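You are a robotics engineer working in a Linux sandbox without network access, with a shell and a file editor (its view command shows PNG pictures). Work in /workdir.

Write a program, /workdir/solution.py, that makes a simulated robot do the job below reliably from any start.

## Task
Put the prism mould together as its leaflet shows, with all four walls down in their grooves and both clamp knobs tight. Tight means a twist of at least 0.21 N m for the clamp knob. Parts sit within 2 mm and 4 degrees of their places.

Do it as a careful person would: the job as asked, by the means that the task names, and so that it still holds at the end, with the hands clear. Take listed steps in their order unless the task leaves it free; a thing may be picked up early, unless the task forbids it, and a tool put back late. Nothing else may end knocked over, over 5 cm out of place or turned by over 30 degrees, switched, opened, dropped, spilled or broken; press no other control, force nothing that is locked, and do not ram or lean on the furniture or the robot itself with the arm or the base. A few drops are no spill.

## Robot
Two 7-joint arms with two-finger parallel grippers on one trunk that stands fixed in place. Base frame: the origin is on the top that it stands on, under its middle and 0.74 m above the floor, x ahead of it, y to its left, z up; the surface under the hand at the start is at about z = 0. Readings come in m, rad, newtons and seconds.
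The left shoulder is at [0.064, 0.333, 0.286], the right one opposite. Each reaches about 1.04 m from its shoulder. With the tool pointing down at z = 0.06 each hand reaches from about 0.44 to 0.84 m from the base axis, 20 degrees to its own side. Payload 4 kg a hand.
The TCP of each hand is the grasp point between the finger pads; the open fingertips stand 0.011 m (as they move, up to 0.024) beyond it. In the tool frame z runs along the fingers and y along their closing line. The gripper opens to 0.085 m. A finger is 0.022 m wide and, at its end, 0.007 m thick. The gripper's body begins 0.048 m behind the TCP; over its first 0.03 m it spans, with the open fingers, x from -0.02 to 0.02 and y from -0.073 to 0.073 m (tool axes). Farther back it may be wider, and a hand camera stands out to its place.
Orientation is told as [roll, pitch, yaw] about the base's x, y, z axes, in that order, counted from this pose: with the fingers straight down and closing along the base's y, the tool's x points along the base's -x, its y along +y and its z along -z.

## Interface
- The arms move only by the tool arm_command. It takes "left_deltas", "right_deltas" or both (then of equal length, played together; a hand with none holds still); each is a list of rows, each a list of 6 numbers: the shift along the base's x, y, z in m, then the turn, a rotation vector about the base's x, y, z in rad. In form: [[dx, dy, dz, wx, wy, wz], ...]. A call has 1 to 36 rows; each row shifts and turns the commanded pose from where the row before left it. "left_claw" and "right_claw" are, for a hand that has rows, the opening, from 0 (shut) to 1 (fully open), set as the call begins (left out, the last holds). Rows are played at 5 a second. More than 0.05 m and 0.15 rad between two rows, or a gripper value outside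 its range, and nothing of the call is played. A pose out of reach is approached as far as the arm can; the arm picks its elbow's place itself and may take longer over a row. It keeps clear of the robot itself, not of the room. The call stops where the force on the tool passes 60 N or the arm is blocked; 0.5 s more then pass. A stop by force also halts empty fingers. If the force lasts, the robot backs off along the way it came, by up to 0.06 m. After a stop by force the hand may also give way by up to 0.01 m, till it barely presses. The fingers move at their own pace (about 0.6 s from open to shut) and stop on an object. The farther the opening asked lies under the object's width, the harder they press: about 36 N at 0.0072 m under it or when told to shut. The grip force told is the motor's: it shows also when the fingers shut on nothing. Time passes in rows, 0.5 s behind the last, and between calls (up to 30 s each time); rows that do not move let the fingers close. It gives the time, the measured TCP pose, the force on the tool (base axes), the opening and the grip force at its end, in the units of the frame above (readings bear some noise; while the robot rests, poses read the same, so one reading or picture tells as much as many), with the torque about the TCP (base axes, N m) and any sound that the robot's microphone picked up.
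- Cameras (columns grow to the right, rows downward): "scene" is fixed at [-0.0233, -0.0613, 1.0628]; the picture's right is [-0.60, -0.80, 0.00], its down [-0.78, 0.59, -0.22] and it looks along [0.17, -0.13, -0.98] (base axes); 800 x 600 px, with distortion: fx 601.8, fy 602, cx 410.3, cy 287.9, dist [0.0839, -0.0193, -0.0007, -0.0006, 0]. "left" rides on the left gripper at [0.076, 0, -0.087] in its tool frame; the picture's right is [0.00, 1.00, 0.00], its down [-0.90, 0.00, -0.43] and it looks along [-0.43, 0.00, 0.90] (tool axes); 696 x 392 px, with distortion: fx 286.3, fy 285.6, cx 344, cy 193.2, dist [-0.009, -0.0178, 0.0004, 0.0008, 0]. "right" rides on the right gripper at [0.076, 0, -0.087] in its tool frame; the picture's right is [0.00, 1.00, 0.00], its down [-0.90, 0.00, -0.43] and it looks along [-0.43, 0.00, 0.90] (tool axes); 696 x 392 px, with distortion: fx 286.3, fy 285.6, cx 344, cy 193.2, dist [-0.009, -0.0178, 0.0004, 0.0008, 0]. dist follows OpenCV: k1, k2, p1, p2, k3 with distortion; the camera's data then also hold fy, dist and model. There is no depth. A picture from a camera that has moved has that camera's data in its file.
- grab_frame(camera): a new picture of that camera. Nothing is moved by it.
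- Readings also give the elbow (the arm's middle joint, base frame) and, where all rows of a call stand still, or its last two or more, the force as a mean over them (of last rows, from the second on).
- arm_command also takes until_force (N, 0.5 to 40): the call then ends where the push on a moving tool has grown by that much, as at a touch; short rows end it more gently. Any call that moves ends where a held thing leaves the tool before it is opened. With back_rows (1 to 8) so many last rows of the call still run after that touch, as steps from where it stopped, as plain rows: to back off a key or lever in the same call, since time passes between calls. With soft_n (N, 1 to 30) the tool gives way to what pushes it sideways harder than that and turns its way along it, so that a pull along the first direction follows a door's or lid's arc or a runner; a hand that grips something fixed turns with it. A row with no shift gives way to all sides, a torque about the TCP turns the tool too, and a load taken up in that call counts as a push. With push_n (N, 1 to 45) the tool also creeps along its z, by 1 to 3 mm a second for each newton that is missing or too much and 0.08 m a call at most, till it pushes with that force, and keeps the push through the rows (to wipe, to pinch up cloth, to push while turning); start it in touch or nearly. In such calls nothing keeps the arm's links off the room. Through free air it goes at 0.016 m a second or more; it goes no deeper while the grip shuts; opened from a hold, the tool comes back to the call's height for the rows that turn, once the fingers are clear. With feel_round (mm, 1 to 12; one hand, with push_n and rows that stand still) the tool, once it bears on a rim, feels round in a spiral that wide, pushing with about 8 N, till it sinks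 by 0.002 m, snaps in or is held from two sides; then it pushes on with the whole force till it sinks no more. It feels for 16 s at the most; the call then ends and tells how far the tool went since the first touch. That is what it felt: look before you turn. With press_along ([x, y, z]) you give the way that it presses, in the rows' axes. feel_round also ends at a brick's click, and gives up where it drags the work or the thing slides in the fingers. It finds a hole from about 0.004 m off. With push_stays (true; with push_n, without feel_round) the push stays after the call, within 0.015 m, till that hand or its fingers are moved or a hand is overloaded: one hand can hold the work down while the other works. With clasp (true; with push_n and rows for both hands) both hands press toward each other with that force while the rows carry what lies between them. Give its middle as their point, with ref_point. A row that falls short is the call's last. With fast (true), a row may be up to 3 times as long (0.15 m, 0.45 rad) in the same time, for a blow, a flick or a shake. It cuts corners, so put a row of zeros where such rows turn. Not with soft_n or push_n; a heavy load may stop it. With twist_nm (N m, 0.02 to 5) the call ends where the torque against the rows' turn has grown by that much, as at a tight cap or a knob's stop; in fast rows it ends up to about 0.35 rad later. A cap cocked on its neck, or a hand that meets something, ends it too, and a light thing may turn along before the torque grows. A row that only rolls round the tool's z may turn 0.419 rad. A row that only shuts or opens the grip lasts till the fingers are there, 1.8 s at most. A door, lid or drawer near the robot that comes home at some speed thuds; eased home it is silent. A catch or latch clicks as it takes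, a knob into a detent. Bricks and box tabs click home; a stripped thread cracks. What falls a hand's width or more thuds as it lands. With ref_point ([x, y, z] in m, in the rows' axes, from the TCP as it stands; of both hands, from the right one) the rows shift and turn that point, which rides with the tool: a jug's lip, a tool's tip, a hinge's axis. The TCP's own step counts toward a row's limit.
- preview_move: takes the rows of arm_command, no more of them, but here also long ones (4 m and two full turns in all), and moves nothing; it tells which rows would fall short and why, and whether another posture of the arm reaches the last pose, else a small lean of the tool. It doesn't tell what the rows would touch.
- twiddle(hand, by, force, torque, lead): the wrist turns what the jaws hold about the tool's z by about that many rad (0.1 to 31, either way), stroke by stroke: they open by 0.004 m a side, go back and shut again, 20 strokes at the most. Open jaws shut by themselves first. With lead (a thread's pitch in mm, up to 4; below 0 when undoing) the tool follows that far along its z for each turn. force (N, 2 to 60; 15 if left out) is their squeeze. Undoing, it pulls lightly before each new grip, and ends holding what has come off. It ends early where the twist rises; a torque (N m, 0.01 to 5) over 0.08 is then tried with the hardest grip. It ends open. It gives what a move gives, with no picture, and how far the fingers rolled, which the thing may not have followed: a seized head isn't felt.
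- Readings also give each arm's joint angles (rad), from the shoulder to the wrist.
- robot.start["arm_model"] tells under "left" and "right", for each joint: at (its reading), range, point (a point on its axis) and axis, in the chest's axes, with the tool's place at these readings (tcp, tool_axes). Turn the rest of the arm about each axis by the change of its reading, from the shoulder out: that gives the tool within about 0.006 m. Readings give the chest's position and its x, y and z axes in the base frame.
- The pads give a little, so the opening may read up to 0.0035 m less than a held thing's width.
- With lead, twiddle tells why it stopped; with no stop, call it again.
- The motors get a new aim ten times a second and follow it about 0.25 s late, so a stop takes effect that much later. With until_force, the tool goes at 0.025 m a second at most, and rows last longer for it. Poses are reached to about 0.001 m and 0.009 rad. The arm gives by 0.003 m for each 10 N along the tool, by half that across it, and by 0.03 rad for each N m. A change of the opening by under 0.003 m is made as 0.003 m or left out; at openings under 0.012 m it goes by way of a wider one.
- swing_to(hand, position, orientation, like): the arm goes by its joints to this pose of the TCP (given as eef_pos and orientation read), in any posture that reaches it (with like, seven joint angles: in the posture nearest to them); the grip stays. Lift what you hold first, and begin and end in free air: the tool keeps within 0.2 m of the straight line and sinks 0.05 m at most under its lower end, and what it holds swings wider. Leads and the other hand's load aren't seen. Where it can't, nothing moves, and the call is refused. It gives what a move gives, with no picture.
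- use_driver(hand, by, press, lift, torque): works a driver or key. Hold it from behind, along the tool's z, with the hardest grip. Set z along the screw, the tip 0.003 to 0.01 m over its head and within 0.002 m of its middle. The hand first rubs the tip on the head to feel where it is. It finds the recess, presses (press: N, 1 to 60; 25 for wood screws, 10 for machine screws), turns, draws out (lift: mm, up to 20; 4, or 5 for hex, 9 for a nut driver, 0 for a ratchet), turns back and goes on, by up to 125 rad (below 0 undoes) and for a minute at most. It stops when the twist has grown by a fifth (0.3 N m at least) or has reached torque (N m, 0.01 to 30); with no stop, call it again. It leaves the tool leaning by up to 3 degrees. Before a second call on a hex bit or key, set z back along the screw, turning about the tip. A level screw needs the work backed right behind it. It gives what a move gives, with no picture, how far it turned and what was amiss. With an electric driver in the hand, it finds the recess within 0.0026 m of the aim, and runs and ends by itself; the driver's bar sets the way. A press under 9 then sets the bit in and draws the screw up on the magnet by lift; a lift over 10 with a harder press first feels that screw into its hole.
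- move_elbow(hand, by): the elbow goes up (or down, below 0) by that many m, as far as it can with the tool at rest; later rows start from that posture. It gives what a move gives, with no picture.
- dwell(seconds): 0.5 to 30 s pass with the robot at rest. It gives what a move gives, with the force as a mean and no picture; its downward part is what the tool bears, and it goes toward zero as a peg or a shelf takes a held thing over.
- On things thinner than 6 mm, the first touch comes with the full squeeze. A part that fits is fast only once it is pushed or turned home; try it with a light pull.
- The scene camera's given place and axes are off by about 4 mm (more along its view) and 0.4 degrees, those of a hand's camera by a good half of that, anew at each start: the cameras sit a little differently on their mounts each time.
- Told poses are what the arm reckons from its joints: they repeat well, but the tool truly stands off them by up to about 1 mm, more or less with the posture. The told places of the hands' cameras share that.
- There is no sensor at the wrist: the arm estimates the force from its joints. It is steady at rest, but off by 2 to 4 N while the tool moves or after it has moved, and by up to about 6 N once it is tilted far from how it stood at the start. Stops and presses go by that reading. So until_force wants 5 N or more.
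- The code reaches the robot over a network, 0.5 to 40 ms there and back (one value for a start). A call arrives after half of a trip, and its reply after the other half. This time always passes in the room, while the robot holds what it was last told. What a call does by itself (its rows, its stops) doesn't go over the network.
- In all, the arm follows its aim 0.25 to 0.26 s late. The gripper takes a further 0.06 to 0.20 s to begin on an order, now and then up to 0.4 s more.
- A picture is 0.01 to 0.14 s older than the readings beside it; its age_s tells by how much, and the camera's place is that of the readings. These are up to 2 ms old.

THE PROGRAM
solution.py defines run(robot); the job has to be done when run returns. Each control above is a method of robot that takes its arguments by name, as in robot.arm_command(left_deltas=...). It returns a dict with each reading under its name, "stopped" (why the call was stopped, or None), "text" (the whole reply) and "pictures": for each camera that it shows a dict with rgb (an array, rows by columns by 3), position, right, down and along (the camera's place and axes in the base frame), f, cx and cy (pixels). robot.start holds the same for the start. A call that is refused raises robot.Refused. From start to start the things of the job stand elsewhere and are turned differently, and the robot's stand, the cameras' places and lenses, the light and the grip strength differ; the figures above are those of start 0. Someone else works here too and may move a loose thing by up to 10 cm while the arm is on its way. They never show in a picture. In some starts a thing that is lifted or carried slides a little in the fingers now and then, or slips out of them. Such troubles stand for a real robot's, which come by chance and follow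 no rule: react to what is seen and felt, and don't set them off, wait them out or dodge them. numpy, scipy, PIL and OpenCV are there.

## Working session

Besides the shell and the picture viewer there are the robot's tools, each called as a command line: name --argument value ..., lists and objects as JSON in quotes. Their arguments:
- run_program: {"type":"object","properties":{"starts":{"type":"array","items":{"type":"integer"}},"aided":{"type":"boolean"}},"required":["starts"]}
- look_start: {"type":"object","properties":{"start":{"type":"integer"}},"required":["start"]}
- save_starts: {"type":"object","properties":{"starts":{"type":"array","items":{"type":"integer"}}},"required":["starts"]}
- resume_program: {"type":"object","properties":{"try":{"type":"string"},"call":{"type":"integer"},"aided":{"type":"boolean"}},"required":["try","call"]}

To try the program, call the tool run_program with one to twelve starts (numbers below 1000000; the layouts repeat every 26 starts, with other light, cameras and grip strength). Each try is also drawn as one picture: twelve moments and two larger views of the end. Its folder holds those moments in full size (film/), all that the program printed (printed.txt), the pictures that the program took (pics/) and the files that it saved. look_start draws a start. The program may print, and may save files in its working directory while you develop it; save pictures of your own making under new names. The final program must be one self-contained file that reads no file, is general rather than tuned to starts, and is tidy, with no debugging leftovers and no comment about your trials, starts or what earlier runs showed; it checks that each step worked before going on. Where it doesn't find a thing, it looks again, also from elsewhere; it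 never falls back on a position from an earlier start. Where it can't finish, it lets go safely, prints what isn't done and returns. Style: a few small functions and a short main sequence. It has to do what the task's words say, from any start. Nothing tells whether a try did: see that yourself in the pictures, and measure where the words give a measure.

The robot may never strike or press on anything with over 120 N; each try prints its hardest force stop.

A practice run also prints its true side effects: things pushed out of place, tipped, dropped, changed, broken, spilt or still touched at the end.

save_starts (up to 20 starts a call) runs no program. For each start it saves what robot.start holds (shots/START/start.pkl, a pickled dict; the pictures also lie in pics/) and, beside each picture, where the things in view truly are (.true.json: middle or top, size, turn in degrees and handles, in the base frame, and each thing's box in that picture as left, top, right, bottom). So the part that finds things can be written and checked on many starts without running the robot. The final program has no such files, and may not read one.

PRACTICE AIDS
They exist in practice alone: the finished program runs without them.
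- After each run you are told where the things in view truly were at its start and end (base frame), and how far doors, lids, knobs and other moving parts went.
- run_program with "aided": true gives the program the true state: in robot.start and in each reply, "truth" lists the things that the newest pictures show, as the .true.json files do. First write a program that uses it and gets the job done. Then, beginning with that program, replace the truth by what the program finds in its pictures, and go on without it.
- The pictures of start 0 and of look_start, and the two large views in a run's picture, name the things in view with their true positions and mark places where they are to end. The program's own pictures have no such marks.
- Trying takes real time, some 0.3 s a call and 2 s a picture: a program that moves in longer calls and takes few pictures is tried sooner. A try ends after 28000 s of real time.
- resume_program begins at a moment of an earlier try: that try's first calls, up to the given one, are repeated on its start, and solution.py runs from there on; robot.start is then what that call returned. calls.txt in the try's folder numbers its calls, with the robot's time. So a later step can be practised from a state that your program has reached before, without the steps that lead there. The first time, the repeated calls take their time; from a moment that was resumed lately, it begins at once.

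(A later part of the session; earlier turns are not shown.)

```bash
cd /workdir && ls && wc -l src/*.py && cat src/a_head.py src/b_kin.py src/c_space.py
```

```text
dev
pics
runs
shots
solution.py
src
start0
   57 src/a_head.py
   71 src/b_kin.py
  106 src/c_space.py
  182 src/d_shapes.py
  254 src/e_vision.py
  165 src/f_arm.py
  234 src/g_cell.py
  109 src/h_plan.py
  281 src/i_work.py
 1459 total
"""Assemble the prism mould: both end plates, the four walls, then the two clamp knobs."""
import contextlib
import copy
import functools
import itertools

import cv2
import numpy as np
from scipy.sparse.csgraph import dijkstra
from scipy.spatial.distance import cdist
from scipy.spatial.transform import Rotation

HANDS = ("left", "right")
X, Y, Z = np.eye(3)
DOWN = np.diag([-1.0, 1.0, -1.0])
OPEN, JAW_PLAY = 0.085, 0.02
PADS, EYE = np.array([0, 0, 0.013]), np.array([0.076, 0, -0.087])
RANDOM = np.random.default_rng(0)


# ---------------------------------------------------------------- rigid motions

def pose(shift=(0, 0, 0), turn=(0, 0, 0)):
    """A 4 x 4 pose from a shift and a rotation vector or matrix."""
    result = np.eye(4)
    result[:3, :3] = turn if np.ndim(turn) == 2 else cv2.Rodrigues(np.array(turn, float))[0]
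    result[:3, 3] = shift
    return result


def inverse(frame):
    return pose(-frame[:3, :3].T @ frame[:3, 3], frame[:3, :3].T)


def apply(frames, points):
    """The points (n x 3) carried by one pose or by each of many."""
    return points @ frames[..., :3, :3].mT + frames[..., None, :3, 3]


def difference(start, end):
    """The shift and the rotation vector, in base axes, that lead from one pose to another."""
    turn = Rotation.from_matrix(end[..., :3, :3] @ np.swapaxes(start[..., :3, :3], -1, -2))
    return np.concatenate([end[..., :3, 3] - start[..., :3, 3], turn.as_rotvec()], -1)


def moved(frame, shift, turn=(0, 0, 0)):
    """The pose shifted, and turned about its own origin, in base axes."""
    return pose(frame[:3, 3] + shift, pose(turn=turn)[:3, :3] @ frame[:3, :3])


def norm(vectors):
    return np.sqrt(np.einsum("...i,...i", vectors, vectors))


def unit(vectors):
    return vectors / (norm(vectors)[..., None] + 1e-12)


# ---------------------------------------------------------------- kinematics

class Chain:
    """Kinematics of one arm, for many postures at a time."""

    def __init__(self, model, chest):
        points = np.array(model["point"] + [model["tcp"]]) + chest
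        axes, tool = unit(np.array(model["axis"])), np.array(model["tool_axes"]).T
        for i, angle in enumerate(model["at"]):
            back = pose(turn=-angle * axes[i])[:3, :3]
            points[i + 1:] = (points[i + 1:] - points[i]) @ back.T + points[i]
            axes[i + 1:], tool = axes[i + 1:] @ back.T, back @ tool
        self.points, self.axes, self.tool = points, axes.round(), tool.round()
        self.low, self.high = np.array(model["range"]).T

    def forward(self, postures):
        """Joint places (with the TCP last), joint axes and tool poses."""
        postures = np.atleast_2d(postures)
        turn = np.tile(np.eye(3), (len(postures), 1, 1))
        places, axes = [np.tile(self.points[0], (len(postures), 1))], []
        for axis, link, angle in zip(self.axes, np.diff(self.points, axis=0), postures.T[..., None, None]):
            cross = np.cross(np.eye(3), axis)
            turn = turn @ (np.eye(3) + np.sin(angle) * cross + (1 - np.cos(angle)) * (cross @ cross))
            axes.append(turn @ axis)
            places.append(places[-1] + turn @ link)
        tools = np.tile(np.eye(4), (len(postures), 1, 1))
        tools[:, :3, :3], tools[:, :3, 3] = turn @ self.tool, places[-1]
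        return np.stack(places, 1), np.stack(axes, 1), tools

    def margin(self, postures):
        """How far each posture is from a joint's end or a stretched elbow."""
        room = np.minimum(postures - self.low, self.high - postures)
        return np.minimum(room.min(-1), 0.4 * postures[..., 3] - 0.06)

    def follow(self, postures, tools, rounds=5):
        """The nearest postures that give these tool poses, and whether they do."""
        for _ in range(rounds):
            places, axes, now = self.forward(postures)
            error = difference(now, tools)
            rates = np.concatenate([np.cross(axes, places[:, 7:] - places[:, :7]), axes], 2)
            step = rates @ np.linalg.solve(rates.mT @ rates + 2e-5 * np.eye(6), error[..., None])
            postures = np.clip(postures + np.clip(step[..., 0], -0.4, 0.4), self.low, self.high)
        return postures, np.abs(error).max(1) < 5e-4

    def solve(self, tools, swivels=np.linspace(-1.6, 1.6, 9)):
        """All postures for these tool poses over the elbow's swivel, with the index of their pose."""
        tools = np.reshape(tools, (-1, 4, 4))
        upper, fore, hand = np.diff(self.points[[1, 3, 5, 7], 2])
        span = tools[:, :3, 3] - hand * tools[:, :3, 2] - [*self.points[0, :2], self.points[1, 2]]
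        bend = np.arccos(np.clip((norm(span) ** 2 - upper ** 2 - fore ** 2) / (2 * upper * fore), -1, 1))
        index = np.repeat(np.flatnonzero((bend > 0.1) & (bend < self.high[3] + 0.02)), len(swivels))
        if not len(index):
            return np.zeros((0, 7)), index
        way, bend = unit(span[index]), bend[index]
        lean = np.arccos(way[:, 2]) - np.arctan2(fore * np.sin(bend), upper + fore * np.cos(bend))
        shoulder = (Rotation.from_rotvec(way * (np.resize(swivels, len(index))[:, None] + 1e-3))
                    * Rotation.from_euler("ZY", np.c_[np.arctan2(way[:, 1], way[:, 0]), lean]))
        elbow = shoulder * Rotation.from_rotvec(bend[:, None] * Y)
        wrist = elbow.inv() * Rotation.from_matrix(tools[index, :3, :3] @ self.tool.T)
        first, last = ([angles, angles * [1, -1, 1] + [np.pi, 0, np.pi]]
                       for angles in (shoulder.as_euler("ZYZ"), wrist.as_euler("ZYZ")))
        postures = np.concatenate([np.c_[a, bend, b] for a in first for b in last]) * self.axes.sum(1)
        postures, index = (postures + np.pi) % (2 * np.pi) - np.pi, np.tile(index, 4)
        near = self.margin(postures) > -0.03
        if not near.any():
            return postures[near], index[near]
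        postures, exact = self.follow(postures[near], tools[index[near]], 4)
        good = exact & (self.margin(postures) > 0.015)
        return postures[good], index[near][good]



# ---------------------------------------------------------------- free space

def box(frame, low, high, radius=0.0):
    """A solid: a box grown by a radius, as rows of [axes, offset, half size, radius]."""
    low, high = np.array(low, float), np.array(high, float)
    return np.c_[inverse(frame @ pose((low + high) / 2))[:3], (high - low) / 2, [radius] * 3]


def rod(start, end, radius):
    span = np.subtract(end, start) + 1e-6
    return box(pose(start, unit(unit(span) + Z) * np.pi), 0 * Z, norm(span) * Z, radius)


def gaps(points, radii, solids, floor=-1.0):
    """The least gap between each set of balls and the solids or a level floor."""
    solids, gap = np.array(solids, np.float32), points[..., 2] - floor
    flat = points.reshape(-1, 3).astype(np.float32).T
    for solid in solids:
        outside = np.maximum(np.abs(solid[:, :3] @ flat + solid[:, 3:4]) - solid[:, 4:5], 0)
        gap = np.minimum(gap, (norm(outside.T) - solid[0, 5]).reshape(gap.shape))
    return (gap - radii).min(-1)


def screened(eyes, points, solids):
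    """Whether a solid stands between the eye and each point."""
    eyes, points = np.broadcast_arrays(eyes, points)
    shape, hit = points.shape[:-1], np.zeros(points.size // 3, bool)
    sight, points = (np.ascontiguousarray(part.reshape(-1, 3).T, np.float32) for part in (eyes - points, points))
    for solid in np.array(solids, np.float32):
        rate = 1 / (solid[:, :3] @ sight + 1e-12)
        middle, half = -rate * (solid[:, :3] @ points + solid[:, 3:4]), np.abs(rate) * (solid[:, 4:5] + solid[:, 5:] - 1e-4)
        hit |= np.maximum((middle - half).max(0), 0) < np.minimum((middle + half).min(0), 1)
    return hit.reshape(shape)


MAST = [rod((0, 0, -0.05), (0, 0, 0.03), 0.054), rod((0, 0, 0.03), (0, 0, 0.085), 0.04),
        box(pose(), (-0.08, -0.028, 0.088), (0.073, 0.028, 0.122)),
        box(pose(), (-0.105, -0.025, 0.099), (-0.055, 0.025, 0.111), 0.012),
        rod((0, 0, 0.11), (-0.165, 0, 0.8), 0.022), rod((-0.15, -0.05, 0.87), (-0.15, 0.05, 0.87), 0.1)]


JOINT_REACH = np.array([0.8, 0.8, 0.5, 0.5, 0.3, 0.3, 0.1])


def fingertip(opening):
    """How far the fingertips stand beyond the TCP."""
    return 0.024 - 0.013 * (max(opening, 0) / OPEN) ** 2.4


def hand_balls(opening):
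    """Balls (x, y, z, radius) in the tool frame that cover the fingers, the gripper and its camera."""
    tip, jaw = fingertip(opening), opening / 2
    side = [(x, jaw + 0.0035, tip - back, 0.004) for x in (-0.0075, 0, 0.0075) for back in (0.0035, 0.011, 0.019)]
    side += [(0, jaw + 0.006, tip - 0.031, 0.011), (0, jaw + 0.013, tip - 0.047, 0.016),
             (0, jaw + 0.017, tip - 0.06, 0.017), (0, jaw / 2 + 0.035, -0.056, 0.019), (0, 0.054, -0.077, 0.021),
             (0, jaw / 2 + 0.012, -0.058, 0.02), (0.083, 0.012, -0.103, 0.028), (0.055, 0.024, -0.155, 0.028)]
    middle = [(0, 0, -0.09, 0.042), (0, 0, -0.12, 0.046), (0, 0, -0.155, 0.046), (0, 0, -0.19, 0.044),
              (0, 0, -0.23, 0.044), (0, 0, -0.27, 0.054), (-0.042, 0, -0.098, 0.025), (0.05, 0, -0.12, 0.026)]
    return np.vstack([side, np.multiply(side, [1, -1, 1, 1]), middle])


def swept(balls):
    """Balls that cover the room which these take up in a full roll of the wrist."""
    rings = np.unique(np.c_[norm(balls[:, :2]), 0 * balls[:, 1], balls[:, 2:]].round(4), axis=0)
    return np.vstack([rings @ pose(turn=k * np.pi / 8 * Z) for k in range(16)])


def link_balls(chain, postures):
    """Centres and radii of balls along the upper arm and the forearm."""
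    shoulder, elbow, wrist = np.moveaxis(chain.forward(postures)[0][:, [1, 3, 5]], 1, 0)
    centres = np.concatenate([np.linspace(shoulder, elbow, 8, axis=1)[:, 3:], np.linspace(elbow, wrist, 7, axis=1)[:, 1:]], 1)
    return centres, np.array([0.056, 0.056, 0.06, 0.068, 0.075, 0.066, 0.056, 0.05, 0.048, 0.054, 0.06])


def route(chain, start, goal, clearance):
    """Postures that lead from start to goal in short free swings (a lazy random road map), or None."""
    ends = np.array([start, goal])
    at_ends = clearance(ends) - 0.002

    def free(postures):
        return clearance(postures) >= np.minimum((at_ends + 0.03 * cdist(postures, ends)).min(1), 0.02)

    def steps(a, b, size):
        return np.linspace(a, b, int(np.abs(b - a) @ JOINT_REACH / size) + 2)[1:]

    for count, spread in ((60, 0.2), (100, 0.35), (200, 0.6), (400, 1.0)):
        share = np.clip(RANDOM.uniform(-0.2, 1.2, (count, 1)) + RANDOM.normal(0, spread / 2, (count, 7)), 0, 1)
        nodes = start + share * (goal - start)
        nodes[:, 1:4] += RANDOM.uniform(0, min(2 * spread, 1), (count, 1)) * ([0, 0, 1.3] - nodes[:, 1:4])
        nodes += RANDOM.normal([0, -0.5, 0, 0, 0, 0, 0], 1, (count, 7)) * RANDOM.uniform(0, spread, (count, 1))
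        nodes = np.vstack([ends, nodes[free(nodes) & (chain.margin(nodes) > 0.05)]])
        cost = cdist(nodes, nodes, "minkowski", p=3) + 0.1
        for _ in range(count):
            before, way = dijkstra(cost, indices=1, return_predecessors=True)[1], [0]
            while before[way[-1]] >= 0:
                way.append(before[way[-1]])
            legs = list(itertools.pairwise(way))
            barred = next((leg for leg in legs if not free(steps(*nodes[list(leg)], 0.025)).all()), None)
            if legs and not barred:
                return np.vstack([steps(*nodes[list(leg)], 1.6) for leg in legs])
            if not legs:
                break
            cost[barred] = cost[barred[::-1]] = np.inf
    return None
```

```bash
cd /workdir && cat src/d_shapes.py src/f_arm.py
```

```text
# ---------------------------------------------------------------- the things on the table

# Ranges of log brightness and of log yellowness, both counted from those of the table.
MATERIALS = {"table": (-0.35, 0.3, -0.035, 0.045), "steel": (-0.6, 0.6, -0.18, -0.07), "iron": (-0.9, -0.1, -0.19, -0.08),
             "blue": (-2, 0.5, -1, -0.19), "paper": (-0.25, 0.7, -0.14, -0.01), "mortar": (-0.25, 0.4, -0.1, -0.035),
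             "print": (-1.2, 0.6, -0.17, -0.02), "wood": (-0.8, 0.2, 0.13, 0.4), "brass": (-2, 0.6, 0.14, 2), "black": (-3, -0.6, -0.2, 0.1)}


class Shape:
    """The model of a kind of thing: solids, points on its edges, coloured spots on its faces.

    Pieces are (material, low corner, high corner) in mm; round pieces are cylinders along z.
    `rests` are the poses in which the thing can lie on a level top.
    """

    def __init__(self, name, count, pieces, rests=(pose(),), rounded=False):
        self.name, self.count, self.rests, self.rounded = name, count, np.array(rests), rounded
        self.solids, edges, spots = [], [], []
        for material, *sizes in pieces:
            low, high, *profile = (np.divide(size, 1000) for size in sizes)
            if rounded:
                inner = [0.64, 0.64, 1]
                self.solids += [box(pose(turn=k * np.pi / 6 * Z), low * inner, high * inner) for k in range(3)]
            else:
                self.solids.append(box(pose(), low, high))
            if material is not None:
                edge, spot = (cylinder_marks if rounded else box_marks)(low, high, *profile)
                edges += edge
                spots += [(*place, *normal, list(MATERIALS).index(material)) for place, normal in spot if material]
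        self.edges, self.spots = RANDOM.permutation(np.array(edges)), np.array(spots)
        self.body = np.array(pieces[0][1:3]) / 1000
        self.middle = (self.edges[:, 0].min(0) + self.edges[:, 0].max(0)) / 2
        self.core = (np.linspace(0.05, 1.95, 19)[:, None] * self.middle if rounded
                     else self.body.mean(0) + np.linspace(-0.9, 0.9, 19)[:, None] * self.body[1] * X)

    def outline(self, eyes, count=None):
        """Edge points, their directions, and which of them show from each eye (in the thing's frame)."""
        points, ways, left, right = np.moveaxis(self.edges[:count and count * (1 + 4 * self.rounded)], 1, 0)
        left, right = (eyes.reshape(-1, 3) @ normals.T - (points * normals).sum(1) for normals in (left, right))
        shown = (left * right <= 0).reshape(np.broadcast_shapes(eyes.shape, points.shape)[:-1])
        shown[shown] = ~screened(*(part[shown] for part in np.broadcast_arrays(eyes, points)), self.solids)
        return points, ways, shown


def spaced(length, pitch):
    count = int(np.clip(length / pitch, 1, 50))
    return (np.arange(count) + 0.5) / count


def box_marks(low, high):
    """Edge points (place, direction, no normals) and face spots (place, normal) of a box."""
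    size, edges, spots = high - low, [], []
    for a, b, c in (X, Y, Z), (Y, Z, X), (Z, X, Y):
        edges += [(low + size * (t * a + i * b + j * c), a, 0 * a, 0 * a)
                  for t in spaced(np.sqrt(size @ a), 0.011) for i in (0, 1) for j in (0, 1) if size @ a > 0.002]
        spots += [(low + size * (i * a + s * b + t * c), (2 * i - 1) * a)
                  for i in (0, 1) for s in spaced(size @ b, size.max() / 7) for t in spaced(size @ c, size.max() / 7)
                  if min(size @ b, size @ c) > 0.005]
    return edges, spots


def cylinder_marks(low, high, lobes=0.0, chamfer=1e-4):
    """The same for a cylinder along z with eight lobes; an edge shows where just one of its two facets does."""
    angles = np.linspace(0, 2 * np.pi, 48 if lobes else 24, endpoint=False)
    out = np.c_[np.cos(angles), np.sin(angles), 0 * angles]
    rim = out * (high[0] - lobes * np.cos(8 * angles))[:, None]
    rings = np.array([ring + height * Z for ring, height in zip(
        (0 * rim, rim - chamfer * out, rim, rim, rim - chamfer * out, 0 * rim),
        (low[2], low[2], low[2] + chamfer, high[2] - chamfer, high[2], high[2]))])
    around, along = np.roll(rings, -1, 1) - rings, np.diff(rings, axis=0)
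    normals = unit(np.cross(around[1:] + around[:-1], along))
    edges, spots = [], []
    for k in range(len(angles)):
        edges += [(rings[i, k] + around[i, k] / 2, unit(around[i, k]), normals[i - 1, k], normals[i, k]) for i in range(1, 5)]
        edges += [(rings[2, k] + t * along[2, k], Z, normals[2, k - 1], normals[2, k]) for t in spaced(along[2, k, 2], 0.0025)]
        spots += [(rings[i, k] + t * along[i, k] + lobes * normals[i, k], normals[i, k])
                  for i, t in ((2, 0.2), (2, 0.5), (2, 0.8), (4, 0.5)) if k % (len(angles) // 12) == 0]
    return edges, spots


class Grasps:
    """Ways to hold a part: the tool's pose in the part's frame before and after the pads square it, the width, a cost and a use.

    The use tells whether the part, held so, can be fitted, only be moved, or has to be passed to the other hand.
    """

    def __init__(self, entries, leeway=0.0):
        self.tools, self.squared, self.widths, self.costs, self.uses = (np.array(column) for column in zip(*entries))
        self.hands = np.array([np.vstack([hand_balls(width), hand_balls(width + JAW_PLAY)]) for width in self.widths])
        self.hands[..., 3] -= leeway


class Part(Shape):
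    """A shape that is handled, with the turns that leave it the same and the depth over which it goes home.

    A hold is (width, attitude, place between the pads in mm, tilts about the closing line, cost). The first is the one to
    fit the part with, up to a tilt of `slant`; the hand may come to it with one of the `leans` across the part.
    """

    def __init__(self, *shape, holds, turns, slant, depth, push, proud, leans=(0,), rounded=False):
        super().__init__(*shape, rounded)
        self.turns = pose(self.middle) @ np.array(turns) @ pose(-self.middle)
        self.depth, self.push, self.proud = depth, push, proud
        self.outer = np.vstack([self.edges[:50, 0], *([] if rounded else itertools.product(*self.body.T))])
        entries = []
        for number, (width, attitude, place, tilts, cost) in enumerate(holds):
            offsets, hand = [0] if rounded else [3, -20, 20, -40, 40][number > 0:], hand_balls(width + JAW_PLAY)
            for tilt, offset, lean, flip in itertools.product(tilts, offsets, [0] if number else leans, (0, np.pi)):
                tool = attitude @ pose(turn=flip * Z) @ pose(-offset / 1000 * X)
                tool = tool @ pose(turn=np.radians(tilt if rounded and not flip else -tilt) * Y) @ pose(PADS, DOWN)
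                tool, squared = pose(np.divide(place, 1000)) @ [rolled(lean), pose()] @ tool
                if gaps(apply(tool, hand[:, :3]), hand[:, 3], self.solids) > 0.001 and not (lean and flip):
                    fitting = number == 0 and abs(tilt) <= slant and abs(offset) <= 20
                    end_on = rounded and abs(tool[2, :3] @ unit(EYE - PADS)) > 0.9
                    extra = (offset / 12) ** 2 + 4 * fitting * abs(tilt - tilts[0]) / slant + 3 * end_on + 2.5 * abs(lean) ** 0.5
                    entries.append((tool, squared, width, cost + extra, "fit" if fitting else "pass" if number and not rounded else "move"))
        self.grasps = Grasps(entries)

    def nearest(self, frame, like):
        """Of the poses that show the part the same as this one, the nearest to another."""
        return frame @ self.turns[norm(difference(frame @ self.turns, like)).argmin()]


def rolled(degrees, height=0.0):
    return pose(height * Z, np.radians(degrees) * X)


TILTS = (12, 0, -12, -25, 25, -38, 38, -50, 50)
BASE = Shape("base", 1, [("iron", (-130, -100, 0), (130, 100, 10)), ("paper", (-45, -98, 5), (45, -86, 10.3)),
                         *((None, (x - r, y - r, 10), (x + r, y + r, top))
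                           for x in (-105, 105) for y, r, top in ((0, 4, 27), (-33, 3, 20), (33, 3, 20)))])
PLATE = Part("end plate", 2, [("blue", (-88, -22, 0), (88, -14, 40)), ("blue", (-45, -14, 0), (45, 14, 6)),
                              *(("", (max(x - 19.5, -88), -25, 0), (min(x + 19.5, 88), -21.7, 39.8)) for x in range(-100, 101, 50))],
             [pose(), rolled(90, 0.025), rolled(-129.5, 0.0146), rolled(180, 0.04)],
             holds=[(0.011, pose(), (0, -19.5, 32.5), TILTS, 0), (0.04, rolled(90), (0, -23, 20), TILTS, 1),
                    (0.04, rolled(-90), (0, -12, 20), TILTS[:3], 1), (0.006, rolled(-90), (0, 3, 3), TILTS, 1),
                    (0.039, rolled(180), (0, -5.5, 3), TILTS, 1)],
             turns=[pose()], slant=38, depth=0.017, push=14, proud=0.0035)
WALL = Part("wall", 4, [("steel", (-82.5, -4.85, 0), (82.5, 4.85, 40))], [pose(), rolled(90, 0.005)],
            holds=[(0.01, pose(), (0, 0, 27), TILTS, 0), (0.04, rolled(90), (0, -6.3, 20), [0], 1)],
            turns=[pose(turn=np.pi * axis) for axis in (0 * Z, Z, X, Y)], slant=38, depth=0.04, push=12, proud=0.005,
            leans=(0, -15, 15, -24, 24, -32, 32))
KNOB = Part("clamp knob", 2, [("black", (-15.1, -15.1, 46), (15.1, 15.1, 62), 0.9, 1.5), ("brass", (-8, -8, 0), (8, 8, 47))],
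            [pose(), rolled(81, 0.008), rolled(180, 0.062), rolled(66, 0.008), rolled(100, 0.025)],
            holds=[(0.031, pose(), (0, 0, 55), (0, 2, 4, 6), 0),
                   *((0.031, pose(turn=lean * Z), (2, 0, 55), (32, 44, 56, 68, 80, 95, 110, 125, 140), 8 * abs(lean))
                     for lean in (0, -0.25, 0.25)),
                   (0.016, pose(), (4, 0, 24), (60, 72, 84, 96), 1),
                   (0.062, pose(turn=np.pi / 2 * Z) @ rolled(90), (5, 0, 31), [0], 3)],
            turns=[pose(turn=k * np.pi / 4 * Z) for k in range(8)], slant=6, depth=0.011, push=6, proud=0.0095, rounded=True)
BLOCK = Shape("peg block", 1, [("wood", (-65, -25, 0), (65, 25, 12)), *((None, (x - 4, -4, 12), (x + 4, 4, 26)) for x in (-35, 35))])
PRISM = Shape("mortar prism", 3, [("mortar", (-80, -20, 0), (80, 20, 40))])
LEAFLET = Shape("leaflet", 1, [("print", (-210, 0, -3), (210, 297, 0)), (None, (-150, 60, -130), (150, 200, -3))], [rolled(62, 0.003)])
SHAPES = LEAFLET, BASE, PLATE, WALL, KNOB, BLOCK, PRISM


class Thing:
    """One thing, where it was last seen."""

    def __init__(self, shape, place):
        self.shape, self.pose = shape, place
        self.score, self.attempts, self.fitted, self.turned = 0.0, 0, False, 0.0

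    @property
    def middle(self):
        return apply(self.pose, self.shape.middle[None])[0]

    @property
    def tumbled(self):
        """Whether it is not known to lie flat on the table."""
        return not np.isclose(self.shape.rests[:2, None, 2], (self.pose @ self.shape.turns)[:, 2], atol=0.002).all(-1).any()

    def distance(self, place):
        """The farthest that a point of this part is from where it would be at that place."""
        points = self.shape.core if self.shape.rounded else self.shape.outer
        return norm(apply(place @ self.shape.turns, points) - apply(self.pose, points)).max(1).min()

    @property
    def solids(self):
        return [np.c_[solid[:, :4] @ inverse(self.pose), solid[:, 4:]] for solid in self.shape.solids]


# ---------------------------------------------------------------- one arm

ESCAPES = np.array([(0, 0, 0.075)] + [(aside * np.cos(angle), aside * np.sin(angle), up) for angle in np.arange(12) * np.pi / 6
                                      for aside, up in ((0.03, 0.075), (0.07, 0.07), (0.1, 0.03), (0.13, 0.005))])


class Setback(Exception):
    """A step did not work out and has to be taken up anew."""


class Arm:
    """One arm with its gripper and camera. `aim` is the pose that the robot was last told."""

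    def __init__(self, cell, name):
        self.cell, self.name = cell, name
        self.chain = Chain(cell.reply["arm_model"][name], cell.reply["chest position"])
        self.aim, self.opening, self.load = self.tool, OPEN, None
        picture = cell.reply["pictures"][name]
        self.lens, self.camera = Lens(picture), inverse(self.tool) @ camera_pose(picture)
        self.foot = self.chain.points[0] * [1, 1, 0]
        self.rest = np.array([-1.3 * np.sign(self.foot[1]), 0.05, 0, 1.55, 0, 1.4, 0])

    def read(self, reading):
        return np.array(self.cell.reply[f"{self.name}_{reading}"])

    @property
    def tool(self):
        return pose(self.read("eef_pos"), Rotation.from_euler("xyz", self.read("orientation")).as_matrix() @ DOWN)

    @property
    def posture(self):
        return self.read("joint angles")

    @property
    def other(self):
        return next(arm for arm in self.cell.arms if arm is not self)

    @property
    def balls(self):
        return self.load.balls if self.load else hand_balls(self.opening)

    def solids(self, posture, loaded=True):
        """The arm in this posture, as an obstacle for the other one."""
        places, _, tool = (part[0] for part in self.chain.forward(posture))
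        held = Thing(self.load.thing.shape, tool @ inverse(self.load.grasp)).solids if self.load and loaded else []
        return [rod(places[1], places[3], 0.07), rod(places[3], places[5], 0.06), *held,
                box(tool, (0, 0, -0.3), (0, 0, -0.095), 0.047), box(tool, (-0.06, -0.04, -0.17), (0.105, 0.04, -0.08)),
                box(tool, (-0.02, -0.072, -0.095), (0.02, 0.072, -0.04)), box(tool, (-0.013, -0.045, -0.04), (0.013, 0.045, 0.02))]

    def obstacles(self, *but):
        """All that the arm must keep clear of, with the other one parked."""
        return self.cell.solids(*but) + self.other.solids(self.other.rest)

    def clearance(self, postures, balls, solids, aloft=True):
        """For each posture, the least gap between the arm with these hand balls and anything else."""
        links, radii = link_balls(self.chain, postures)
        hand = apply(self.chain.forward(postures)[2], balls[..., :3])
        itself = (norm(hand[:, :, None] - links[:, None, :3]) - balls[..., 3:] - radii[:3]).min((1, 2))
        floor = ground_value(self.cell.floor, hand) if aloft else 0
        return np.min([gaps(hand, balls[..., 3], solids, floor), gaps(links, radii, solids, 0.1) - 0.01, itself], 0)

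    def way_out(self, posture, balls, solids, rise=0.012):
        """The shifts that lead the hand from a posture up into the open, and the posture at their end."""
        tool, shifts = self.chain.forward(posture)[2], [rise * Z]
        for _ in range(3):
            postures, tools = np.tile(posture, (len(ESCAPES), 1)), np.repeat(tool, len(ESCAPES), 0)
            harm = 0.03 * norm(ESCAPES[:, :2])
            for share in np.linspace(0, 1, 9):
                tools[:, :3, 3] = tool[0, :3, 3] + shifts[-1] + share * ESCAPES
                postures, exact = self.chain.follow(postures, tools)
                room = self.clearance(postures, balls, solids, False)
                harm += np.maximum(0.008 - room, 0) + (room < 0) + 0.05 * ~exact + 0.1 * np.maximum(0.04 - self.chain.margin(postures), 0)
            room = self.clearance(postures, balls, solids)
            best = np.argmin(harm + 0.2 * np.maximum(0.025 - room, 0))
            posture, shifts = postures[best], shifts + [shifts[-1] + ESCAPES[best]]
            if room[best] > 0.012:
                break
        return shifts[not shifts[1][:2].any():], posture

    def call(self, control, **arguments):
        try:
            self.cell.reply = getattr(self.cell.robot, control)(**arguments)
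        except self.cell.robot.Refused as refusal:
            raise Setback(f"the {self.name} arm refused a move: {refusal}") from None
        return self.cell.reply["stopped"] or ""

    def swing(self, posture, halvings=3):
        """Go to a posture by the joints; a swing that is refused is made in halves."""
        target = self.chain.forward(posture)[2][0]
        try:
            stopped = self.call("swing_to", hand=self.name, position=target[:3, 3].tolist(), like=posture.tolist(),
                                orientation=Rotation.from_matrix(target[:3, :3] @ DOWN).as_euler("xyz").tolist())
        except Setback:
            if not halvings:
                raise
            for stage in (self.posture + posture) / 2, posture:
                self.swing(stage, halvings - 1)
            return
        self.aim = self.tool if stopped else target
        if stopped or np.abs(self.posture - posture).max() > 0.6:
            raise Setback(f"the {self.name} arm did not get there: {stopped or 'it took another posture'}")

    def travel(self, goal):
        """Go to a posture by a way that keeps clear of everything known."""
        self.withdraw()
        solids = self.cell.solids() + self.other.solids(self.other.posture)
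        way = route(self.chain, self.posture, goal, lambda postures: self.clearance(postures, self.balls, solids))
        if way is None:
            raise Setback(f"no free way for the {self.name} arm")
        for posture in way:
            self.swing(posture)

    def park(self):
        if np.abs(self.posture - self.rest)[:6].max() > 0.05:
            self.travel(np.r_[self.rest[:6], np.clip(self.posture[6], -1.5, 1.5)])

    def play(self, rows, **options):
        return self.call("arm_command", **{f"{self.name}_deltas": np.asarray(rows, float).tolist()}, **options)

    def move(self, target, step=0.02, touch=None):
        """Go straight to a pose; with `touch`, only till that force is felt. Tells whether it was."""
        start, change = self.aim, difference(self.aim, target)
        count = int(np.clip(np.ceil(max(norm(change[:3]) / step, norm(change[3:]) / 0.1)), 1, 36))
        stopped = self.play([change / count] * count, **({"until_force": touch} if touch else {}))
        if "as much as was asked" in stopped:
            share = change[:3] @ (self.tool - start)[:3, 3] / (change[:3] @ change[:3] + 1e-9)
            self.aim = moved(start, share * change[:3], np.clip(share, 0, 1) * change[3:])
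            return True
        self.aim = self.tool if stopped else target
        if stopped or np.any(np.abs(difference(self.aim, self.tool)) > np.repeat([0.006, 0.05], 3)):
            raise Setback(f"the {self.name} arm was stopped: {stopped or 'it fell short'}")
        return False

    def feel_round(self):
        """Find the hole beside which the load bears."""
        self.play(np.zeros((5, 6)), push_n=10, feel_round=3, press_along=[0, 0, -1])
        self.aim = self.tool

    def twiddle(self, by, **options):
        stopped = self.call("twiddle", hand=self.name, by=by, **options)
        self.aim, self.opening = self.tool, float(self.read("width"))
        return stopped

    def grip(self, opening):
        self.opening = float(np.clip(opening, 0, OPEN))
        self.play(np.zeros((1, 6)), **{f"{self.name}_claw": self.opening / OPEN})

    def enter(self, target, shifts):
        """Go to a pose backward along its way out, feeling for anything in the way."""
        for shift in [*shifts[::-1], 0 * Z]:
            if self.move(moved(target, shift), touch=10):
                raise Setback(f"the {self.name} hand met something on its way")

    def withdraw(self):
        """Lift the hand into the open, unless it is there."""
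        solids, start = self.cell.solids() + self.other.solids(self.other.posture), self.aim
        if self.clearance(self.posture, self.balls, solids) < 0.008:
            rise = self.load.thing.shape.depth + 0.006 if self.load and self.load.sunk else 0.012
            for shift in self.way_out(self.posture, self.balls, solids, rise)[0]:
                if self.move(moved(start, shift), touch=20):
                    raise Setback(f"the {self.name} hand is held back")
        if self.load:
            self.load.sunk = False
```

```bash
cd /workdir && cat src/h_plan.py src/i_work.py
```

```text
# ---------------------------------------------------------------- choosing arm, grasp and destination

PLAIN = 7


def awkwardness(arm, postures):
    """A cost for postures that are near a joint's end, twisted, or far from the present one."""
    return (0.08 / (arm.chain.margin(postures) + 0.01) + 0.5 * postures[:, 2] ** 2 + 0.15 * postures[:, 4] ** 2
            + 0.15 * np.abs(postures - arm.posture).max(1))


def arm_holds(arm, thing, frame, grasps, wanted, solids):
    """For each wanted grasp: the cost of holding the thing so at this place, and the arm's posture."""
    costs, chosen = np.full(len(grasps.tools), np.inf), np.zeros((len(grasps.tools), 7))
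    tools = ((frame @ thing.shape.turns)[:, None] @ grasps.tools[wanted]).reshape(-1, 4, 4)
    downward = tools[:, 2, 2] < -0.3
    postures, index = arm.chain.solve(tools[downward], np.linspace(-1.2, 1.2, 5))
    if len(index):
        numbers, tools = np.resize(np.flatnonzero(wanted), len(tools))[downward][index], tools[downward][index]
        room = arm.clearance(postures, grasps.hands[numbers], solids, False)
        raised, liftable = arm.chain.follow(postures, pose((thing.shape.depth + 0.01) * Z) @ tools)
        cost = 8 * (1 + tools[:, 2, 2]) + 0.012 / np.maximum(room, 1e-6) + awkwardness(arm, postures)
        cost += RANDOM.uniform(0, 1.5 * thing.attempts, len(grasps.tools))[numbers] + RANDOM.uniform(0, thing.attempts)
        cost[(room < 0.0012) | ~liftable | (arm.chain.margin(raised) < 0.01)] = np.inf
        order = np.argsort(-cost)
        costs[numbers[order]], chosen[numbers[order]] = cost[order], postures[order]
    return costs, chosen


def holds(cell, thing, frame, grasps, wanted):
    """The same for both arms, each with the other one parked."""
    wanted = np.broadcast_to(wanted, (2, len(grasps.tools)))
    both = [arm_holds(arm, thing, frame, grasps, own, arm.obstacles(thing)) for arm, own in zip(cell.arms, wanted)]
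    return [np.array(column) for column in zip(*both)]


def stations(cell, thing, seat):
    """Poses on the bare table in which the thing can be set down to be grasped anew, the handiest first."""
    places = GROUND[cv2.erode(np.uint8(cell.bare > 0.6 * cell.seen + 0.05), np.ones((5, 5))) > 0]
    room = gaps(places[:, None], 0, cell.solids(thing)) - thing.shape.body[1, 0]
    unhandy = np.min([np.abs(norm(places - arm.foot) - 0.55) for arm in cell.arms], 0)
    cost = norm(places - thing.middle) + norm(places - seat[:3, 3]) + 2 * unhandy + 4 * np.maximum(0.1 - room, 0)
    cost[room < 0.04] = np.inf
    for count in range(10):
        place = places[cost.argmin()]
        cost[norm(places - place) < 0.09] += 1
        yield pose(place, RANDOM.uniform(0, 2 * np.pi) * Z) @ thing.shape.rests[int(count % 3 == 2 and thing.shape.rounded)]


def best_transfer(cell, thing, seat, grasps, taking):
    """The cheapest way to bring a thing to its seat or nearer to that, given the costs of taking it.

    Gives the cost, the arm and grasp by their numbers, where to put the thing (None: in the other hand), and the posture there.
    """
    own, takable = thing.shape.grasps, np.isfinite(taking)
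    putting, postures = holds(cell, thing, seat, grasps, takable & (grasps.uses == "fit"))
    options = [(taking + putting, seat, postures), (np.where(grasps.uses == "pass", taking + 30, np.inf), None, postures)]
    takable &= grasps.uses != "pass"
    if options[0][0].min() > 20 and takable.any():
        fitting = holds(cell, thing, seat, own, (own.uses == "fit") & (own.costs < PLAIN))[0] + own.costs
        for station in stations(cell, thing, seat):
            putting, postures = holds(cell, thing, station, grasps, takable)
            onward = holds(cell, thing, station, own, np.isfinite(fitting))[0] + fitting
            options.append((taking + putting + 8 + min(onward.min(), 60), station, postures))
            if sum(option[0].min() < 60 for option in options) > 3:
                break
    costs, place, postures = min(options, key=lambda option: option[0].min())
    choice = np.unravel_index(costs.argmin(), costs.shape)
    return costs[choice], choice, place, postures[choice]


def meeting(giver):
    """Where the other hand can take over the load: the giver's posture, the taker's, and the number of its grasp."""
    taker, load, grasps = giver.other, giver.load, giver.load.thing.shape.grasps
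    frames = np.array([pose(RANDOM.uniform([0.25, -0.25, 0.15], [0.6, 0.25, 0.3]), RANDOM.uniform(0, 2 * np.pi) * Z)
                       @ rolled(RANDOM.uniform(-60, 60)) for _ in range(300)])
    postures, index = giver.chain.solve(frames @ load.grasp, np.array([-0.6, 0, 0.6]))
    backed, can_back = giver.chain.follow(postures, frames[index] @ load.grasp @ pose(-0.07 * Z))
    room = np.minimum(*(giver.clearance(ends, load.balls, giver.obstacles()) for ends in (postures, backed)))
    costs = awkwardness(giver, postures) + 15 * frames[index, 2, 3]
    costs[~can_back | (giver.chain.margin(backed) < 0.05) | (room < 0.015)] = np.inf
    options = []
    for best in np.argsort(costs)[:40]:
        solids = giver.cell.solids() + giver.solids(postures[best], False)
        taking, reaching = arm_holds(taker, load.thing, frames[index[best]], grasps, grasps.uses != "pass", solids)
        number = np.argmin(taking + grasps.costs)
        options.append((costs[best] + taking[number] + grasps.costs[number], postures[best], reaching[number], number))
    return cheapest(options, "the hands cannot meet")


def cheapest(options, trouble):
    cost, *choice = min(options, key=lambda option: option[0], default=[np.inf])
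    if cost == np.inf:
        raise Setback(trouble)
    return choice


def best_pick(cell, part, seat):
    """The loose part of this kind that is easiest to fit: with the arm, the grasp's number and the posture."""
    options = []
    for wanted, thing in itertools.product((part.grasps.costs < PLAIN, part.grasps.costs >= PLAIN), cell.loose(part)):
        if any(option[2] is thing and option[0] < 20 - 5 * thing.attempts for option in options):
            continue
        taking, postures = holds(cell, thing, thing.pose, part.grasps, wanted)
        cost, (side, number), *_ = best_transfer(cell, thing, seat, part.grasps, taking + part.grasps.costs)
        options.append((cost + 5 * thing.attempts - 80 * cell.on_base(thing), cell.arms[side], thing, number, postures[side, number]))
    return cheapest(options, f"no {part.name} can be reached")


# ---------------------------------------------------------------- taking and putting

IN_HAND = np.array([0.012, 0.0006, 0.012, 0.004, 0.3, 0.006])
FIRM = np.array([4e-4, 4e-4, 2e-4, 0.002, 0.002, 0.005])
PROBES = np.array([(0, 0, 0), (0, 0, 0), (1, 0, 0), (-1, 0, 0), (0, 1, 0), (0, -1, 0)]) * 0.0011
PITCH_MM, THREAD, TIGHT = 1.25, 38.0, 0.35


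class Load:
    """A part in a hand. `grasp` is the tool's pose in the part's frame."""

    def __init__(self, thing, grasp, width, use):
        self.thing, self.grasp, self.width, self.use = thing, grasp, width, use
        self.sunk, self.misses = False, 0

    @property
    def balls(self):
        outer = apply(inverse(self.grasp), self.thing.shape.outer)
        return np.vstack([hand_balls(self.width), np.c_[outer, np.full(len(outer), 0.003)]])


def aim_anew(arm, thing, number, limit):
    """The tool's target, moved along with the thing as a new picture shows it."""
    before, grasps = thing.pose, thing.shape.grasps
    if not thing.fitted:
        arm.cell.confirm(thing, arm)
    thing.pose = thing.shape.nearest(thing.pose, before)
    target = thing.pose @ grasps.tools[number]
    posture, reached = arm.chain.follow(arm.posture, target, 12)
    if (norm(difference(before @ grasps.tools[number], target) * np.repeat([1, 0.03], 3)) > limit
            or not reached or arm.clearance(posture, grasps.hands[number], arm.obstacles(thing), False) < -0.001):
        raise Setback(f"the {thing.shape.name} lies otherwise than was thought")
    return target


def approach(arm, thing, number, posture):
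    """Bring the open fingers round a thing, looking at it from above and again once they are there."""
    grasps = thing.shape.grasps
    thing.pose = thing.shape.nearest(thing.pose, arm.chain.forward(posture)[2][0] @ inverse(grasps.tools[number]))
    shifts, hover = arm.way_out(posture, grasps.hands[number], arm.obstacles())
    arm.other.park()
    arm.withdraw()
    arm.grip(grasps.widths[number] + JAW_PLAY)
    arm.travel(hover)
    arm.enter(aim_anew(arm, thing, number, 0.015), shifts)
    arm.move(aim_anew(arm, thing, number, 0.006))


def grasp(arm, thing, number):
    """Shut the fingers on a thing that lies between them."""
    grasps = thing.shape.grasps
    load = Load(thing, grasps.squared[number] @ inverse(thing.pose @ grasps.tools[number]) @ arm.tool, grasps.widths[number], grasps.uses[number])
    arm.grip(load.width - 0.01)
    arm.cell.views = []
    if abs(arm.read("width") - load.width) > 0.003:
        arm.grip(load.width + JAW_PLAY)
        raise Setback(f"the fingers did not shut on the {thing.shape.name}")
    arm.load = load


def take(arm, thing, number, posture):
    """Grasp a thing and lift it."""
    approach(arm, thing, number, posture)
    grasp(arm, thing, number)
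    arm.cell.things.remove(thing)
    arm.load.sunk = arm.cell.on_base(thing)
    arm.withdraw()


def hand_over(giver):
    """Pass the load to the other hand, which takes it the right way up."""
    taker, thing, grasps = giver.other, giver.load.thing, giver.load.thing.shape.grasps
    giving, taking, number = meeting(giver)
    giver.travel(giving)
    shifts, hover = taker.way_out(taking, grasps.hands[number], giver.cell.solids() + giver.solids(giving))
    taker.grip(grasps.widths[number] + JAW_PLAY)
    taker.travel(hover)
    inspect(giver)
    thing.pose = thing.shape.nearest(thing.pose, taker.chain.forward(taking)[2][0] @ inverse(grasps.tools[number]))
    taker.enter(thing.pose @ grasps.tools[number], shifts)
    grasp(taker, thing, number)
    giver.grip(giver.load.width + JAW_PLAY)
    giver.load = None
    giver.move(giver.aim @ pose(-0.07 * Z))


def inspect(arm):
    """Take a picture and find from it how the load sits in the fingers."""
    view, load = arm.cell.snap(arm), arm.load
    if abs(arm.read("width") - load.width) > 0.004:
        raise Setback(f"the {load.thing.shape.name} slipped out")
    close, part, upright = copy.copy(view), load.thing.shape, pose(turn=DOWN)
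    close.told = upright @ arm.camera
    thought = upright @ inverse(load.grasp)
    seen, slid = fit(part, thought, [close], FIRM, reaches=(3, 2, 2)), refine(part, thought, [close], IN_HAND)
    if Thing(part, seen).distance(slid) > 0.0015:
        seen = best_of(part, [seen, part.nearest(slid, seen)], [close], (), lead=0.05)
    load.grasp = inverse(seen) @ upright
    load.thing.pose = view.told @ inverse(arm.camera) @ inverse(load.grasp)
    return view


def put(arm, seat):
    """Bring the load to its seat if that can be done as it is held, else to a place to grasp it anew."""
    cell, load = arm.cell, arm.load
    arm.other.park()
    inspect(arm)
    held = Grasps([(load.grasp, load.grasp, load.width, 0, load.use)], 0.002)
    taking = np.array([[0 if one is arm else np.inf] for one in cell.arms])
    cost, _, place, posture = best_transfer(cell, load.thing, seat, held, taking)
    if cost == np.inf:
        raise Setback(f"there is no place for the {load.thing.shape.name}")
    if place is None:
        return hand_over(arm)
    part, tool = load.thing.shape, arm.chain.forward(posture)[2][0]
    aimed = part.nearest(place, tool @ inverse(load.grasp))
    rise = part.depth + 0.008 if place is seat else 0.012
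    shifts, hover = arm.way_out(posture, load.balls, arm.obstacles(), rise)
    arm.travel(hover)
    inspect(arm)
    arm.enter(moved(aimed @ load.grasp, rise * Z), np.subtract(shifts, rise * Z))
    if place is seat:
        let_go(arm, insert(arm, aimed), True)
    else:
        set_down(arm)


def insert(arm, seat):
    """Lower the load into its seat as the camera sees that; after a miss, aim a little beside."""
    cell, load, part = arm.cell, arm.load, arm.load.thing.shape
    on_base = inverse(cell.of(BASE)[0].pose) @ seat
    cell.locate_base([cell.views[-1], inspect(arm)])
    seat = cell.of(BASE)[0].pose @ on_base
    home = seat @ pose(PROBES[load.misses]) @ load.grasp
    above = moved(home, (part.depth + 0.005) * Z)
    if norm(difference(arm.aim, above) * np.repeat([1, 0.1], 3)) > 0.01:
        raise Setback(f"the {part.name} has shifted")
    arm.move(above)
    load.sunk = True
    arm.move(moved(home, -0.008 * Z), 0.002, touch=part.push)
    if arm.tool[2, 3] - home[2, 3] > part.proud and part is not WALL:
        arm.feel_round()
        arm.move(moved(arm.aim, (home[2, 3] - 0.008 - arm.aim[2, 3]) * Z), 0.002, touch=part.push)
    if arm.tool[2, 3] - home[2, 3] > part.proud + 0.002 * (part is KNOB):
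        load.misses += 1
        load.use = "fit" if load.misses < len(PROBES) else "move"
        raise Setback(f"the {part.name} did not go in")
    return seat


def let_go(arm, place, fitted=False):
    """Open the fingers, leaving the load at this place."""
    thing = arm.load.thing
    arm.grip(arm.load.width + JAW_PLAY)
    thing.pose, thing.fitted = place, fitted
    arm.load, arm.cell.views = None, []
    arm.cell.things.append(thing)


def set_down(arm):
    """Lower the load until it bears on something, and let it go."""
    load = arm.load
    height = apply(arm.aim @ inverse(load.grasp), load.thing.shape.outer)[:, 2].min()
    arm.move(moved(arm.aim, -(height + 0.006) * Z), 0.0015, touch=6)
    let_go(arm, arm.tool @ inverse(load.grasp))


def tighten(arm, knob):
    """Screw a knob down its stud until it is tight, and make sure by a second try that it turns no more."""
    cell, grasps = arm.cell, KNOB.grasps
    if norm((arm.tool - knob.pose @ grasps.tools[0])[:3, 3]) > 0.02:
        costs, postures = holds(cell, knob, knob.pose, grasps, grasps.uses == "fit")
        side, number = cheapest([(cost, *choice) for choice, cost in np.ndenumerate(costs + grasps.costs)], "the knob is out of reach")
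        arm = cell.arms[side]
        approach(arm, knob, number, postures[side, number])
    for _ in range(8):
        arm.move(moved(arm.aim, (knob.pose - arm.aim @ pose(PADS))[:3, 3] * [1, 1, 0]))
        stopped = arm.twiddle(31, lead=PITCH_MM, torque=TIGHT)
        turn = cell.reply["fingers rolled"]
        knob.turned += turn
        if "torque asked for" in stopped and turn < 0.5:
            if knob.turned > 0.6 * THREAD:
                return arm.grip(grasps.widths[0] + JAW_PLAY)
            arm.twiddle(-knob.turned - 2, lead=-PITCH_MM)
        elif "hold nothing" not in stopped and knob.turned < 2 * THREAD:
            continue
        knob.fitted, knob.turned = False, 0.0
        break
    knob.attempts += 1
    arm.grip(grasps.widths[0] + JAW_PLAY)
    raise Setback("the clamp knob did not screw down")


def check_seated(arm, thing):
    """Look whether a part sits in its place."""
    seat = thing.pose
    arm.withdraw()
    arm.cell.confirm(thing, arm)
    thing.fitted = thing.distance(seat) < 0.007
    if not thing.fitted:
        raise Setback(f"the {thing.shape.name} does not sit in its place")
    thing.pose = seat


def recover(cell):
    """After a setback: forget a load that is gone and lift the hands."""
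    for arm in cell.arms:
        if arm.load and arm.read("width") < arm.load.width - 0.004:
            arm.load, cell.last_seen, cell.views = None, arm.tool[:3, 3] * [1, 1, 0], []
            arm.grip(OPEN / 2)
        with contextlib.suppress(Setback):
            try:
                arm.withdraw()
            except Setback:
                if arm.load:
                    set_down(arm)
                arm.withdraw()


def occupant(cell, part, seat):
    return next((thing for thing in cell.of(part) if thing.fitted and thing.distance(seat) < 0.02), None)


def bring(cell, part, seat):
    """Carry a part of this kind to its seat or one stage toward it, unless one is there. Gives the arm at work."""
    if occupant(cell, part, seat):
        return min(cell.arms, key=lambda arm: norm((arm.tool - seat)[:3, 3]))
    arm = next((arm for arm in cell.arms if arm.load), None)
    if arm is None:
        if cell.lacking(part):
            cell.search(part)
        arm, thing, *hold = best_pick(cell, part, seat)
        thing.attempts += 1
        take(arm, thing, *hold)
    else:
        arm.load.thing.attempts += 1
    put(arm, seat)
    return arm


def install(cell, part, on_base):
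    """Fit one part of this kind at its place on the base. Tells whether that worked."""
    for _ in range(14):
        seat = cell.of(BASE)[0].pose @ on_base
        try:
            arm = bring(cell, part, seat)
            thing = occupant(cell, part, seat)
            if thing:
                (tighten if part is KNOB else check_seated)(arm, thing)
                return True
        except Setback as setback:
            print(f"Trying again: {setback}.")
            recover(cell)
    return False


# ---------------------------------------------------------------- the job

STEPS = [("the left end plate", PLATE, pose((-0.105, 0, 0.01), np.pi / 2 * Z)),
         ("the right end plate", PLATE, pose((0.105, 0, 0.01), -np.pi / 2 * Z)),
         *((f"wall {count + 1}", WALL, pose((0, 0.075 - 0.05 * count, 0.01))) for count in range(4)),
         ("the left knob", KNOB, pose((-0.105, 0, 0.016))),
         ("the right knob", KNOB, pose((0.105, 0, 0.016)))]


def run(robot):
    cell, todo = Cell(robot), list(STEPS)
    try:
        cell.survey()
        while todo and install(cell, *todo[0][1:]):
            todo.pop(0)
    except Setback as setback:
        print(f"Stopping: {setback}.")
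    for arm in cell.arms * 2:
        with contextlib.suppress(Setback):
            if arm.load:
                set_down(arm)
            arm.park()
    print("Not done: " + ", ".join(step[0] for step in todo) + "." if todo else "The mould is assembled and both knobs are tight.")
```

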